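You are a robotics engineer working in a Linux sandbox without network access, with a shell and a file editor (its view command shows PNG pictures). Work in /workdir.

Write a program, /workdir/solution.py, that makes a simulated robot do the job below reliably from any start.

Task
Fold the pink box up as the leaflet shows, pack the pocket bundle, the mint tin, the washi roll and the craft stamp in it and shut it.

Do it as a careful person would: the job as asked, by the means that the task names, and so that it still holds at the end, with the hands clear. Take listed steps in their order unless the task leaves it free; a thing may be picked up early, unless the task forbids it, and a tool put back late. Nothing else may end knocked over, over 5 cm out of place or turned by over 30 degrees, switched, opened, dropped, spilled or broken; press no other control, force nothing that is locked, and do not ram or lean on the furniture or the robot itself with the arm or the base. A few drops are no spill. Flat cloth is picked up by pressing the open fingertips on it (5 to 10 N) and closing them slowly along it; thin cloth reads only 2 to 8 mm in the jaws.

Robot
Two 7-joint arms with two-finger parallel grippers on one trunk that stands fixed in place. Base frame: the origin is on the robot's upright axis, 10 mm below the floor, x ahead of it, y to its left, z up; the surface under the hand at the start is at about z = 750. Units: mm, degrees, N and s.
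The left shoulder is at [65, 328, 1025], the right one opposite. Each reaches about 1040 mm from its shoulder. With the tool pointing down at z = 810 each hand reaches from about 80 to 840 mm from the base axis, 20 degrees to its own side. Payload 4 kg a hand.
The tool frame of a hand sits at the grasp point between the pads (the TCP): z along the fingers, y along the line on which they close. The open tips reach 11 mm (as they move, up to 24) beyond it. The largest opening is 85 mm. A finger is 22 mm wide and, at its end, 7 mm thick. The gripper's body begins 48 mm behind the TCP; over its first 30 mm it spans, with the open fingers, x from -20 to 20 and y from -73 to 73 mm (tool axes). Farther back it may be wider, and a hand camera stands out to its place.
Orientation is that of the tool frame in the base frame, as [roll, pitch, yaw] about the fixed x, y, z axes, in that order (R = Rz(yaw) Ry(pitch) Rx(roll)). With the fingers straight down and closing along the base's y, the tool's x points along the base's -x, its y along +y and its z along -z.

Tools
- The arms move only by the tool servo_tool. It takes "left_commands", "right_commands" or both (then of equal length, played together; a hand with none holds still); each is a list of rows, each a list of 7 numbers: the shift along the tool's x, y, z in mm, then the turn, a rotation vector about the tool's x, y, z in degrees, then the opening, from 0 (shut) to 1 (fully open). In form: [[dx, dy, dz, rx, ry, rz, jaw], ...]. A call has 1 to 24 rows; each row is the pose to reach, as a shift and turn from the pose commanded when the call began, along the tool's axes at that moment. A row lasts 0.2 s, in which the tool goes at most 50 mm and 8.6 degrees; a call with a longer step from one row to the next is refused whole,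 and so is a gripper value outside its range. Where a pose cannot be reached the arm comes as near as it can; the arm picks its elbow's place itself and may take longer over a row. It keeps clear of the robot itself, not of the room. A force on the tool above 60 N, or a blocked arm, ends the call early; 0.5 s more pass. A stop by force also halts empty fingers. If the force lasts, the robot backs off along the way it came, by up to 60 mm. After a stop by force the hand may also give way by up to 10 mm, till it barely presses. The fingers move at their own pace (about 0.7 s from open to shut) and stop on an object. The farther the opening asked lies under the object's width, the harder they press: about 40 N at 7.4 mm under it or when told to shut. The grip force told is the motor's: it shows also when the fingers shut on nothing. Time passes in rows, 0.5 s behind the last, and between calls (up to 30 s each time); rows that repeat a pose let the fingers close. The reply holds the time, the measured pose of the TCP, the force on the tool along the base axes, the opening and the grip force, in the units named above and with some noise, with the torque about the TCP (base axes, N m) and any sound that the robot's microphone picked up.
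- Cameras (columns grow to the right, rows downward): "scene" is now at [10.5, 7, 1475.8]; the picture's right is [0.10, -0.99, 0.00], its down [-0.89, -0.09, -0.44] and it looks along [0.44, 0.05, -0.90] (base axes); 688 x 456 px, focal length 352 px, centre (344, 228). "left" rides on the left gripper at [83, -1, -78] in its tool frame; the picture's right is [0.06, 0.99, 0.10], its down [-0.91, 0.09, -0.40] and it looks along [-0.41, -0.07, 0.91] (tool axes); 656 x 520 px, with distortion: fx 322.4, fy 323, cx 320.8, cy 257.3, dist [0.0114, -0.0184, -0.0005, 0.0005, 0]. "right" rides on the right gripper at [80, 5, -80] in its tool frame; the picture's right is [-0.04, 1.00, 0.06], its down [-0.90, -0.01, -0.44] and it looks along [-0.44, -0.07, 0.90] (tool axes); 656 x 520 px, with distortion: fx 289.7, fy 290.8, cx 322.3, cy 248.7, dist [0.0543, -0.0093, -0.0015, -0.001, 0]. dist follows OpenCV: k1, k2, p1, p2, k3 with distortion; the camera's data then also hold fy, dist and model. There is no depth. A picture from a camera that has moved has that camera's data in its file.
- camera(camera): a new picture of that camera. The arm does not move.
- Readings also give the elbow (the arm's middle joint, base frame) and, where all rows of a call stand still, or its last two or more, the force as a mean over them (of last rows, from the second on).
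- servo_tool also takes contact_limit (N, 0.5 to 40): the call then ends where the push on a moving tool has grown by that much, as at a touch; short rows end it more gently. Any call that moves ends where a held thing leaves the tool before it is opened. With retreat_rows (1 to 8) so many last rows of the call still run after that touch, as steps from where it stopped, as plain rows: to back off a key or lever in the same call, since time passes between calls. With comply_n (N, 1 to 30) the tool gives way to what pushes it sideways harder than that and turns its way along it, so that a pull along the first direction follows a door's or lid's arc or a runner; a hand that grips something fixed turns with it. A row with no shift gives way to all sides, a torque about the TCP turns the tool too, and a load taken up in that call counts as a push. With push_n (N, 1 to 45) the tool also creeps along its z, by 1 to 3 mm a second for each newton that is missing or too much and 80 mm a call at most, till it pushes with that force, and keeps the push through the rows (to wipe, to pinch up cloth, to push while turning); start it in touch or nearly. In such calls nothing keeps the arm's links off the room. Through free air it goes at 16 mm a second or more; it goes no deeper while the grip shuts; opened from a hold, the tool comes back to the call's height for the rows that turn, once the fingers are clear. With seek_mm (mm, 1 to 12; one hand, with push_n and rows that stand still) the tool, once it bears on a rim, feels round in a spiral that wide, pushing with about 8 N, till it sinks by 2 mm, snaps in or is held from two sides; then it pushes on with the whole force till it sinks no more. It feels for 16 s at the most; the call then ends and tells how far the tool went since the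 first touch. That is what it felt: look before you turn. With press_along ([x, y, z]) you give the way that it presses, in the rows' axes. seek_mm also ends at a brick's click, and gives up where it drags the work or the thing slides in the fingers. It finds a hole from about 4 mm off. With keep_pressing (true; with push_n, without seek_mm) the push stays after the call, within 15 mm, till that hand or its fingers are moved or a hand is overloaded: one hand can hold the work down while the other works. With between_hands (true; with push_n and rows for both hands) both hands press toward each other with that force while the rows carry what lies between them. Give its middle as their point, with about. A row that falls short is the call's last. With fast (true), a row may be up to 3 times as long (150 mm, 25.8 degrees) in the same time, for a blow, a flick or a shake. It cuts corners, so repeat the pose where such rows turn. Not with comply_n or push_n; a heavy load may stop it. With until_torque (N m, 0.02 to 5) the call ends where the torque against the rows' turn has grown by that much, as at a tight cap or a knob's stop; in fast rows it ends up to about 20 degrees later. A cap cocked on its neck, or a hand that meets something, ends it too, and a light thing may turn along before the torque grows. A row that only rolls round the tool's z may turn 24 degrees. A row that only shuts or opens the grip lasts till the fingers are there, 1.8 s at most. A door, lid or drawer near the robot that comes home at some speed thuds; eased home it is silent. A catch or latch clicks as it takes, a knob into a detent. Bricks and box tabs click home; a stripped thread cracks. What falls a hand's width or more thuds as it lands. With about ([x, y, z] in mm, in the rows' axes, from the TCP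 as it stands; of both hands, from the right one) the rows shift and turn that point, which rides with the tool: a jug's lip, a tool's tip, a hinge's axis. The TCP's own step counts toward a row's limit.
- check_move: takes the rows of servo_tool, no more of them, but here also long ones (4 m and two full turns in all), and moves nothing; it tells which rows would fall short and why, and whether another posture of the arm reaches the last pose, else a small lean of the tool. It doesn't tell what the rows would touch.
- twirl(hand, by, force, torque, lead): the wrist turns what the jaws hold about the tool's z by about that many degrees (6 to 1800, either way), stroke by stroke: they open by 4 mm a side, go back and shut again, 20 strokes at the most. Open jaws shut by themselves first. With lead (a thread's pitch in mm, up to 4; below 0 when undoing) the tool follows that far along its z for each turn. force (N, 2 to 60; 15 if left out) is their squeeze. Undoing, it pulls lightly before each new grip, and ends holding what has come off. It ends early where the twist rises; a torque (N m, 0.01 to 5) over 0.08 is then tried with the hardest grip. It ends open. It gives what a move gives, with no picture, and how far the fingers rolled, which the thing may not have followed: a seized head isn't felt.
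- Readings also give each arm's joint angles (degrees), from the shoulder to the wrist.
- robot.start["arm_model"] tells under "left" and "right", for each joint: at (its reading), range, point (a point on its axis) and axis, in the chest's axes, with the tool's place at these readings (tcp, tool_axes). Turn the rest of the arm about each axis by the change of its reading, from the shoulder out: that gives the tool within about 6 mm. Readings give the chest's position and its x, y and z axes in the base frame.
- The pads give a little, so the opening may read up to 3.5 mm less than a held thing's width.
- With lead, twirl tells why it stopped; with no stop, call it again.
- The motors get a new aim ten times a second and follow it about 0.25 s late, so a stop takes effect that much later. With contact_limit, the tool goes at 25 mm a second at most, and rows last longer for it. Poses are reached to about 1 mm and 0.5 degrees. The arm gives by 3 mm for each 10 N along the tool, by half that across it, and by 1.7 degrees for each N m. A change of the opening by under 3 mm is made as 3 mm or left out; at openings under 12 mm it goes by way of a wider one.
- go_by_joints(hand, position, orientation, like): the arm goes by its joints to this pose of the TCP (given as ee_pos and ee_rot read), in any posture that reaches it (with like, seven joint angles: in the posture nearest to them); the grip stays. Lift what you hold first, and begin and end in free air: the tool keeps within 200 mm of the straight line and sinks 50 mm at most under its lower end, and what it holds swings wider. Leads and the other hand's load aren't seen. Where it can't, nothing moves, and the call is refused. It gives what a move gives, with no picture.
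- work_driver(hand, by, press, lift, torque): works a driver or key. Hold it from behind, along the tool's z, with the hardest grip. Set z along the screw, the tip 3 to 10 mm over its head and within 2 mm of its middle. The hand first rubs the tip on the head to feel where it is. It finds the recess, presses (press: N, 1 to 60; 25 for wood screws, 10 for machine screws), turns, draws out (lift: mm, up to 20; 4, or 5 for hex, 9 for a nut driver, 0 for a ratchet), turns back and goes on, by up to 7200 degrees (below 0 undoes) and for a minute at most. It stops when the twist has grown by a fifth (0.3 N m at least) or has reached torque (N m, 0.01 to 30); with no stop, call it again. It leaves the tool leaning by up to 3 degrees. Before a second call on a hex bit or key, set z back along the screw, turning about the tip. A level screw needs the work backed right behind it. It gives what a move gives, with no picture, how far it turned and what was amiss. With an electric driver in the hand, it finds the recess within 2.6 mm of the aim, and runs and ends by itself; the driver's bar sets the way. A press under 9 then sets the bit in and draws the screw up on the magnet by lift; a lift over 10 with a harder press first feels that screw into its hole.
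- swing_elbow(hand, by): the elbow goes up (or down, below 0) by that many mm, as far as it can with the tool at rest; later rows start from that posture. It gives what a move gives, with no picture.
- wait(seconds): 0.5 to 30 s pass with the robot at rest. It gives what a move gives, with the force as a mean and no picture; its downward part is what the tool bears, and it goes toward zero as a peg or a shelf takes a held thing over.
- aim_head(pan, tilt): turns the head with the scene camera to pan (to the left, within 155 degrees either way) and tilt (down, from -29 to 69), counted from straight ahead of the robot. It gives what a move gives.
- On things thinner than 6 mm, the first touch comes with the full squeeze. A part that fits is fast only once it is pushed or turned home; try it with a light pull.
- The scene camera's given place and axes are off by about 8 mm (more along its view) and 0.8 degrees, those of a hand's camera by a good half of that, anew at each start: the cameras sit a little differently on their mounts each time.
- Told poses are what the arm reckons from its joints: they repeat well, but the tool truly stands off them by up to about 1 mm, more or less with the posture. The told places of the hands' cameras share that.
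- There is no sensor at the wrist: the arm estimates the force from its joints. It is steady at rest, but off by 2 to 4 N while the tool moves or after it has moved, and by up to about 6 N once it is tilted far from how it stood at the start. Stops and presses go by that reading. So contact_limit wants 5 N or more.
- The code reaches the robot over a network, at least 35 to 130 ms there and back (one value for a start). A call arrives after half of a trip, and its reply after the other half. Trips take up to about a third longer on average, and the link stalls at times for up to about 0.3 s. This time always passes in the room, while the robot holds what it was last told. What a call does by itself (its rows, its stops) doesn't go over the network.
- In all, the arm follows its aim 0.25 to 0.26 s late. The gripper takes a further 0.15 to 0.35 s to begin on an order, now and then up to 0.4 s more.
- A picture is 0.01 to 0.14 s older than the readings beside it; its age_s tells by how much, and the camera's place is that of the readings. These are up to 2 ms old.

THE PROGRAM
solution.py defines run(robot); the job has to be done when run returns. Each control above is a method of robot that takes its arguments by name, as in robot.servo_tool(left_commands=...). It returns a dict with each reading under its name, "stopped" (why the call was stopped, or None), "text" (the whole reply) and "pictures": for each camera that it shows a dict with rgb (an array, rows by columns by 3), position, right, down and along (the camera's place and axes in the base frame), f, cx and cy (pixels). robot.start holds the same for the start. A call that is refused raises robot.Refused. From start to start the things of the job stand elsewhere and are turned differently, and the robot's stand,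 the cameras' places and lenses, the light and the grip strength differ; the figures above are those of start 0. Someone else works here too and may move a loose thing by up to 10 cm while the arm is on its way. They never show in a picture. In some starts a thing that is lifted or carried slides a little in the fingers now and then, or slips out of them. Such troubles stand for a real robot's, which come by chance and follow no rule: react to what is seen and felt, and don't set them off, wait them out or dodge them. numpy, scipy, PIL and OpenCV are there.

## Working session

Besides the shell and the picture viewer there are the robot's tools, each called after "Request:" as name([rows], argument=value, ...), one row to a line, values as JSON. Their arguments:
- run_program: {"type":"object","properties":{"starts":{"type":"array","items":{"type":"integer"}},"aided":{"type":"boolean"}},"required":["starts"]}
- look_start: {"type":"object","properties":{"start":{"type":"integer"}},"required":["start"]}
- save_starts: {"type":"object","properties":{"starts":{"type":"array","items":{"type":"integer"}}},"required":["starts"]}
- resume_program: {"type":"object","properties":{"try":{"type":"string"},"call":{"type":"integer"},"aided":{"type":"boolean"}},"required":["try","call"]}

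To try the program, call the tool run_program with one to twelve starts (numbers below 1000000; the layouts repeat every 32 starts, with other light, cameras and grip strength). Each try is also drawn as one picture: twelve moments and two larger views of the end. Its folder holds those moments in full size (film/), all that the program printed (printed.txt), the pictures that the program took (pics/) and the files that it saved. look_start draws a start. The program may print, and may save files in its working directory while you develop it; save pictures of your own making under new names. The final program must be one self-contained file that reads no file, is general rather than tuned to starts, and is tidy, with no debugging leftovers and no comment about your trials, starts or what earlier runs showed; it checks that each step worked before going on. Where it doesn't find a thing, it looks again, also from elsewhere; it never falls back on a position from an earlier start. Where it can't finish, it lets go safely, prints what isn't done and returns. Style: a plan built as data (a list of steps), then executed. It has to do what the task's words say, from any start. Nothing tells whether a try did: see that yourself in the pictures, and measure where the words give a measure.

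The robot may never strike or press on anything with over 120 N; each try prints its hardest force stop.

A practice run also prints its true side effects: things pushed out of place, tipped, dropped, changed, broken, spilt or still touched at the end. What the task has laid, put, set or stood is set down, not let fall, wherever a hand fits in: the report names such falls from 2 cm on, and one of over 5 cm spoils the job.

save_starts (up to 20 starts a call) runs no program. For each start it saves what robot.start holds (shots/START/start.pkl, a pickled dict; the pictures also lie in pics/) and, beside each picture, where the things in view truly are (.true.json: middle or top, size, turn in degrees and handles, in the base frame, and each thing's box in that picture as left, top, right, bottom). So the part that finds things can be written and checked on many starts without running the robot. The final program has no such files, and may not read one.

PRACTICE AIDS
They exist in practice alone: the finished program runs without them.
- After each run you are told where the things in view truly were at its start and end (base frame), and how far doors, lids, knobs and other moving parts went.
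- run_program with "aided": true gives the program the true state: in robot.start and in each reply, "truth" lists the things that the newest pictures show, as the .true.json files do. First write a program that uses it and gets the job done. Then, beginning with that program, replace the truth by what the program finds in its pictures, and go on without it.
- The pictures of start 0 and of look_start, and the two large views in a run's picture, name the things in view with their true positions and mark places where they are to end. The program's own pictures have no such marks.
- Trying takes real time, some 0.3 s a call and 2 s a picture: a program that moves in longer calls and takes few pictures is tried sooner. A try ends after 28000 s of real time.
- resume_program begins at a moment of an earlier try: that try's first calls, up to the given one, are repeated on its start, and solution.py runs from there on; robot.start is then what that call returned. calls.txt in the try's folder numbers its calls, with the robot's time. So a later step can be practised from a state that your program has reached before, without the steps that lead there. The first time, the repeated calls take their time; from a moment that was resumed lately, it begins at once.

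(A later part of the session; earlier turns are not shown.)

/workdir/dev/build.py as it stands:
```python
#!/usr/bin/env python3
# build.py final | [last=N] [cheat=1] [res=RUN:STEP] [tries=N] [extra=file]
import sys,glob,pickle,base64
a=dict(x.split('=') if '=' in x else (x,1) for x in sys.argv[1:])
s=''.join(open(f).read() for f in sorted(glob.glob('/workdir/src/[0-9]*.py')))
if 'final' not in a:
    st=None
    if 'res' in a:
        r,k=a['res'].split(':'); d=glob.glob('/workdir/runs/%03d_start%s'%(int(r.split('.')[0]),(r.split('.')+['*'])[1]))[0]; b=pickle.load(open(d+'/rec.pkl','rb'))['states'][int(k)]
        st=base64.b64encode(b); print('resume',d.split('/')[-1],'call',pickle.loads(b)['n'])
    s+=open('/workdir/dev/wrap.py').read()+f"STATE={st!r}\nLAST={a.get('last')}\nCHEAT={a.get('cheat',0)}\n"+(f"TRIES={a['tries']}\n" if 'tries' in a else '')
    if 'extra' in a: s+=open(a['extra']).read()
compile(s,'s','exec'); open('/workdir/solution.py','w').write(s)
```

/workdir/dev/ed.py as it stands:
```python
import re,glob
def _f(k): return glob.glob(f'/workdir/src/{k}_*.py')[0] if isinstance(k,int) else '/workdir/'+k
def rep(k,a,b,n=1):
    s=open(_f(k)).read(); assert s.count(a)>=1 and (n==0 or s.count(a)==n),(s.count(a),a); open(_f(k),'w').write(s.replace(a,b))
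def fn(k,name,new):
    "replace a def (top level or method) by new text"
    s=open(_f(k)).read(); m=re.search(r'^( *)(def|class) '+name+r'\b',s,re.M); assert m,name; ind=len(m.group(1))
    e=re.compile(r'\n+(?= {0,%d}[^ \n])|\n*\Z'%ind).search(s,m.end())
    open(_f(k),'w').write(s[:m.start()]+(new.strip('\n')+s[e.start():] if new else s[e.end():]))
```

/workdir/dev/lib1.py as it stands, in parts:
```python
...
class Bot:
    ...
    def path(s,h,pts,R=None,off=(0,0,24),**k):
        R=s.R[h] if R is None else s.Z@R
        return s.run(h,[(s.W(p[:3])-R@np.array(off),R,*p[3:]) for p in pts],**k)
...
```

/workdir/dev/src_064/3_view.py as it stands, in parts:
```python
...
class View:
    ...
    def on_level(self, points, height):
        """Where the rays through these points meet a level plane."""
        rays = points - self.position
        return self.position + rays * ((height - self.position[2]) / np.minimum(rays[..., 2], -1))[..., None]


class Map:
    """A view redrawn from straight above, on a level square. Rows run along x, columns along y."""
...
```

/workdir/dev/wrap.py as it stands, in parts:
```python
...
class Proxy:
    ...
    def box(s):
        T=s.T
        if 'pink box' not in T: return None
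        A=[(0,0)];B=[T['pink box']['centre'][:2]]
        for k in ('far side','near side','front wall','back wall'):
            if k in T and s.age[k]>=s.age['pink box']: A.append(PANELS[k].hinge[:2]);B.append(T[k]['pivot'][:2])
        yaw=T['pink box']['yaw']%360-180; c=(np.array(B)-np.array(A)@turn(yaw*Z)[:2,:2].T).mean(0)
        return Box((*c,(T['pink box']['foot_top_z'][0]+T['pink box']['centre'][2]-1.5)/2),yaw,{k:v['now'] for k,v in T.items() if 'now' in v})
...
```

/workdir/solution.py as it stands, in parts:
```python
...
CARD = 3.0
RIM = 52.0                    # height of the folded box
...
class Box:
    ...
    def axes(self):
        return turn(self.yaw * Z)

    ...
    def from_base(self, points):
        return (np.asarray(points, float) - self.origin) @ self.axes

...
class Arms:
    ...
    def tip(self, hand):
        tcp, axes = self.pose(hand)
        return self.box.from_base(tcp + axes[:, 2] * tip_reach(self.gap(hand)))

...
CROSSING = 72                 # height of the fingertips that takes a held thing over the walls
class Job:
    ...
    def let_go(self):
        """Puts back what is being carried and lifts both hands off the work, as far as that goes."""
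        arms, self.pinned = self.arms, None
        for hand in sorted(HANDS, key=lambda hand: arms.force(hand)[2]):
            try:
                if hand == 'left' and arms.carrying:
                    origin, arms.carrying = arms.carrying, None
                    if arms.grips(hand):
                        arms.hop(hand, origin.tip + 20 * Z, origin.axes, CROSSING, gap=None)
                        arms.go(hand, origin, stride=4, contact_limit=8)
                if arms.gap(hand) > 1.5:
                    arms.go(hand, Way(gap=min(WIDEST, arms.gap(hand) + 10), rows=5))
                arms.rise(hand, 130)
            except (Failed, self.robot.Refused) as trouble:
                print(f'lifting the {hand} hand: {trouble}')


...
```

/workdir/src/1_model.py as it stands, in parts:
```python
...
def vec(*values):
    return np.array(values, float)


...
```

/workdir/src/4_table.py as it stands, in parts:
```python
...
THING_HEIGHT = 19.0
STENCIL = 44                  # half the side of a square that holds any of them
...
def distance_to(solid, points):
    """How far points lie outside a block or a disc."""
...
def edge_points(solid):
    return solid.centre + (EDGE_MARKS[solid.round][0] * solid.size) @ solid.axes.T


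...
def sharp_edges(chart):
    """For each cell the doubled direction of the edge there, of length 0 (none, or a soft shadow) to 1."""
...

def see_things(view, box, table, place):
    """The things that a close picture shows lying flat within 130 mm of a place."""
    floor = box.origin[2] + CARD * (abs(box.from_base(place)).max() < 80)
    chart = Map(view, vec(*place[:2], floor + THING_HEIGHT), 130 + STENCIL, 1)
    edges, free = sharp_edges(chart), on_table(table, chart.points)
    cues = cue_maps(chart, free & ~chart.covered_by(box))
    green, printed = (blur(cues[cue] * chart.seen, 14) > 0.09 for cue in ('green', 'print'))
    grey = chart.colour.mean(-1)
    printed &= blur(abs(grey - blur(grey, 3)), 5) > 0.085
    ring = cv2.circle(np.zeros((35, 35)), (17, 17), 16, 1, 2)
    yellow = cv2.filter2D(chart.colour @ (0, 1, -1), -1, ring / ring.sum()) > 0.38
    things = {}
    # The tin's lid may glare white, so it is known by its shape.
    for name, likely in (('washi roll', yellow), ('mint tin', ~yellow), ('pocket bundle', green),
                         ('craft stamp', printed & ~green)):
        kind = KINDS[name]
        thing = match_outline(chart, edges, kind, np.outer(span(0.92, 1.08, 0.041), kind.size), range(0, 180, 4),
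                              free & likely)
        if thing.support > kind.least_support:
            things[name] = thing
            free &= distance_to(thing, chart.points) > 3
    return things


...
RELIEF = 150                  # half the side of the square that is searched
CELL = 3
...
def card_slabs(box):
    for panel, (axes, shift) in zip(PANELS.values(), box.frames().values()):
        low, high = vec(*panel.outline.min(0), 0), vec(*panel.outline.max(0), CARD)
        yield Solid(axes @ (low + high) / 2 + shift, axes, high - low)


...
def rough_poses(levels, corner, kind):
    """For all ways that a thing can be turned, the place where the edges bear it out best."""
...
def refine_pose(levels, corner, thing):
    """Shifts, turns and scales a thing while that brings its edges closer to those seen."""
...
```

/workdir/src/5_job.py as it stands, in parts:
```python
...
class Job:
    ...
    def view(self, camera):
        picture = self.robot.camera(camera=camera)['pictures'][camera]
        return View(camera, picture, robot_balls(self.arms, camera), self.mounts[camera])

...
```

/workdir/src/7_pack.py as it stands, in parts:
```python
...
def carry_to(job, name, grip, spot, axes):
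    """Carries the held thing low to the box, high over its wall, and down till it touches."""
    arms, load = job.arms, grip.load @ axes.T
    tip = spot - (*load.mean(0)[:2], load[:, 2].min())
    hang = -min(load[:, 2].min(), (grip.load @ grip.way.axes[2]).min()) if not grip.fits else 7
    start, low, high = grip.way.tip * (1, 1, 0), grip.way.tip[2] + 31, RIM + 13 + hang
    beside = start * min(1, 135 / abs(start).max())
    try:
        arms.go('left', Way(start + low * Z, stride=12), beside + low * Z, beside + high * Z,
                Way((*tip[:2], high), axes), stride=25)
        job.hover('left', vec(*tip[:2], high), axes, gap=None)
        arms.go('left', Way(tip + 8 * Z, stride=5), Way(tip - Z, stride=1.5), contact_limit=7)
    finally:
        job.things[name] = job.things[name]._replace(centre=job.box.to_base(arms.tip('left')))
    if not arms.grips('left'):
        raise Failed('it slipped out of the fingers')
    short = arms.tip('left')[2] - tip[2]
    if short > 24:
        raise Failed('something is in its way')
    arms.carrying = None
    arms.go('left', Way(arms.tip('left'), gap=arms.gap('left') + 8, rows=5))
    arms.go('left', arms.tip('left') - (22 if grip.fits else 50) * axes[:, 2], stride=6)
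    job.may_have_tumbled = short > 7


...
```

View /workdir/v/a.png

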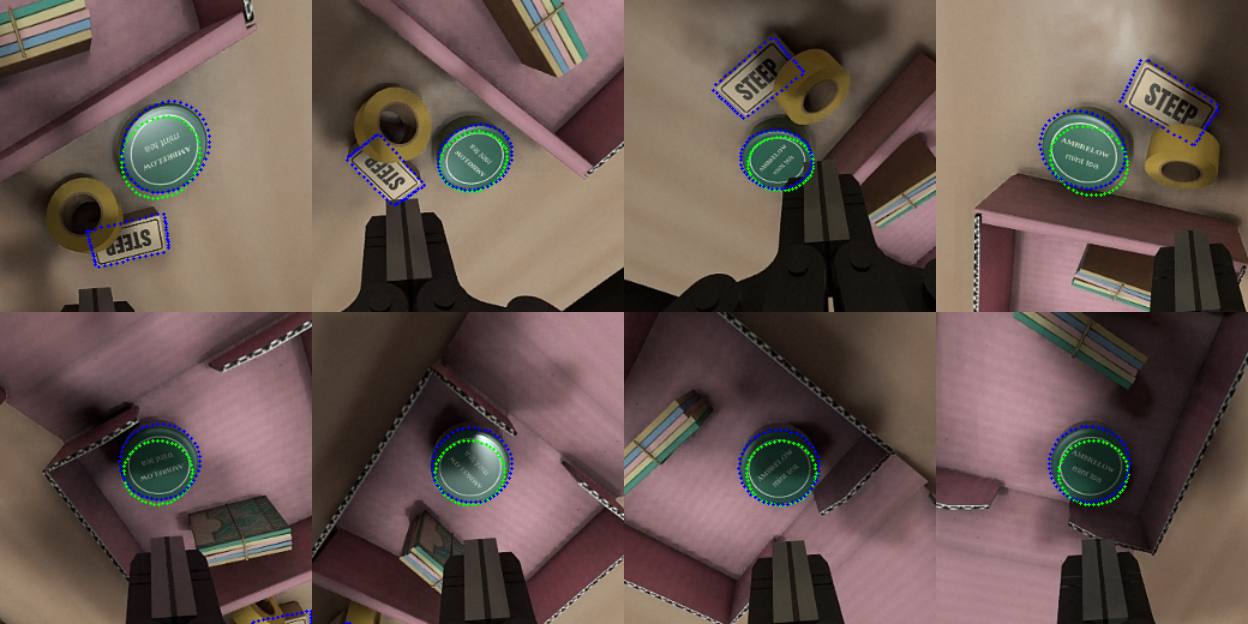

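```bash
cd /workdir && cat > /tmp/e2.py <<'E'
import sys; sys.path.insert(0,'/workdir/dev')
from ed import *
fn(4,'stack_edges','''
def stack_edges(views, box, place, others):
    """Level by level above a place, the edges on which the views agree, but for the box's and the other things'."""
    def unexplained(chart):
        edges = sharp_edges(chart)
        for other in others:
            on_top = chart.view.on_level(chart.points, other.centre[2] + other.size[2] / 2)
            edges[abs(distance_to(other._replace(size=other.size + 20 * Z), on_top) + 2.5) < 4.5] = 0
        return edges

    levels = []
    for height in range(0, 84, CELL):
        charts = [Map(view, place + height * Z, RELIEF, 1) for view in views]
        edges = sum(map(unexplained, charts)) / np.maximum(sum(chart.seen for chart in charts), 3)[..., None]
        for solid in (*card_slabs(box), *others):
            edges[distance_to(solid, charts[0].points) < 3] = 0
        levels.append(edges)
    return np.float32(levels)
''')
fn(4,'see_tumbled','''
def see_tumbled(views, box, kind, place, others):
    """The pose, whichever way up, in which a thing's edges agree best with pictures from several sides."""
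    place = vec(*place[:2], box.origin[2])
    levels, corner = stack_edges(views, box, place, others), place - (RELIEF, RELIEF, 0)
    rough = sorted(rough_poses(levels, corner, kind), key=lambda thing: -thing.support)
    return max((refine_pose(levels, corner, thing) for thing in rough[:60]), key=lambda thing: thing.support)
''')
E
python3 /tmp/e2.py; grep -n "def stack_edges\|def see_tumbled" src/4_table.py; python3 dev/tum.py 65
```

```text
194:def stack_edges(views, box, place, others):
249:def see_tumbled(views, box, kind, place, others):
65.15 479 roll s42 [ 23. 124.  21.] tilt37/37 [ 0. -0.  0.] d 1 10s
65.15 500 roll s34 [-3. 32. 32.] tilt90/90 [-21. -86.   9.] d 154 10s
65.15 510 bundle s45 [ 7. 36. 29.] tilt80/90 [1. 6. 3.] d 11 13s
65.15 532 bundle s24 [ 14. 170.  14.] tilt10/180 [-104.  -39.    6.] d 25 14s
65.15 553 bundle s29 [33. 18. 13.] tilt1/180 [ 2. -2.  2.] d 3 14s
```

```bash
cd /workdir && cat > /tmp/e3.py <<'E'
import sys; sys.path.insert(0,'/workdir/dev')
from ed import *
rep(4,'''def see_things(view, box, table, place):
    """The things that a close picture shows lying flat within 130 mm of a place."""
    floor = box.origin[2] + CARD * (abs(box.from_base(place)).max() < 80)
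    chart = Map(view, vec(*place[:2], floor + THING_HEIGHT), 130 + STENCIL, 1)
''','''def floor_under(box, place):
    return box.origin[2] + CARD * (abs(box.from_base(place)[:2]).max() < 80)


def see_things(view, box, table, place):
    """The things that a close picture shows lying flat within 130 mm of a place."""
    chart = Map(view, vec(*place[:2], floor_under(box, place) + THING_HEIGHT), 130 + STENCIL, 1)
''')
rep(4,'''    return max((refine_pose(levels, corner, thing) for thing in rough[:60]), key=lambda thing: thing.support)
''','''    best = max((refine_pose(levels, corner, thing) for thing in rough[:60]), key=lambda thing: thing.support)
    above_floor = edge_points(best)[:, 2].min() - floor_under(box, best.centre)
    return best._replace(centre=best.centre - above_floor * Z) if above_floor < 8 else best
''')
rep(7,'''    hang = -min(load[:, 2].min(), (grip.load @ grip.way.axes[2]).min()) if not grip.fits else 7
    start, low, high = grip.way.tip * (1, 1, 0), grip.way.tip[2] + 31, RIM + 13 + hang
''','''    hang = max(-(grip.load @ hand[2]).min() for hand in (grip.way.axes, axes))
    start, low, high = grip.way.tip * (1, 1, 0), grip.way.tip[2] + 31, max(CROSSING, RIM + 9 + hang)
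''')
rep(5,"origin.axes, CROSSING, gap=None)","origin.axes, 95, gap=None)")
E
grep -c floor_under src/4_table.py || python3 /tmp/e3.py; grep -n "floor_under\|hang" src/4_table.py src/7_pack.py; python3 dev/build.py extra=dev/exp_drop.py && tail -3 solution.py
```

```text
0
src/4_table.py:150:def floor_under(box, place):
src/4_table.py:156:    chart = Map(view, vec(*place[:2], floor_under(box, place) + THING_HEIGHT), 130 + STENCIL, 1)
src/4_table.py:237:    def changed(change):
src/4_table.py:238:        trial = Solid(thing.centre + change[:3], turn(3 * change[3:6]) @ thing.axes,
src/4_table.py:239:                      thing.size * (1 + np.clip(change[6] / 50, -0.08, 0.08)), thing.round)
src/4_table.py:245:    change = np.zeros(7)
src/4_table.py:248:            change = max((change, change + way, change - way), key=lambda trial: changed(trial).support)
src/4_table.py:249:    return changed(change)
src/4_table.py:258:    above_floor = edge_points(best)[:, 2].min() - floor_under(box, best.centre)
src/7_pack.py:139:    hang = max(-(grip.load @ hand[2]).min() for hand in (grip.way.axes, axes))
src/7_pack.py:140:    start, low, high = grip.way.tip * (1, 1, 0), grip.way.tip[2] + 31, max(CROSSING, RIM + 9 + hang)
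    print('GAVE UP',name)
PLAN[:]=[(t,pack2 if f is _pack else f,*a) for t,f,*a in PLAN]
DROPS=1; SEED=0
```

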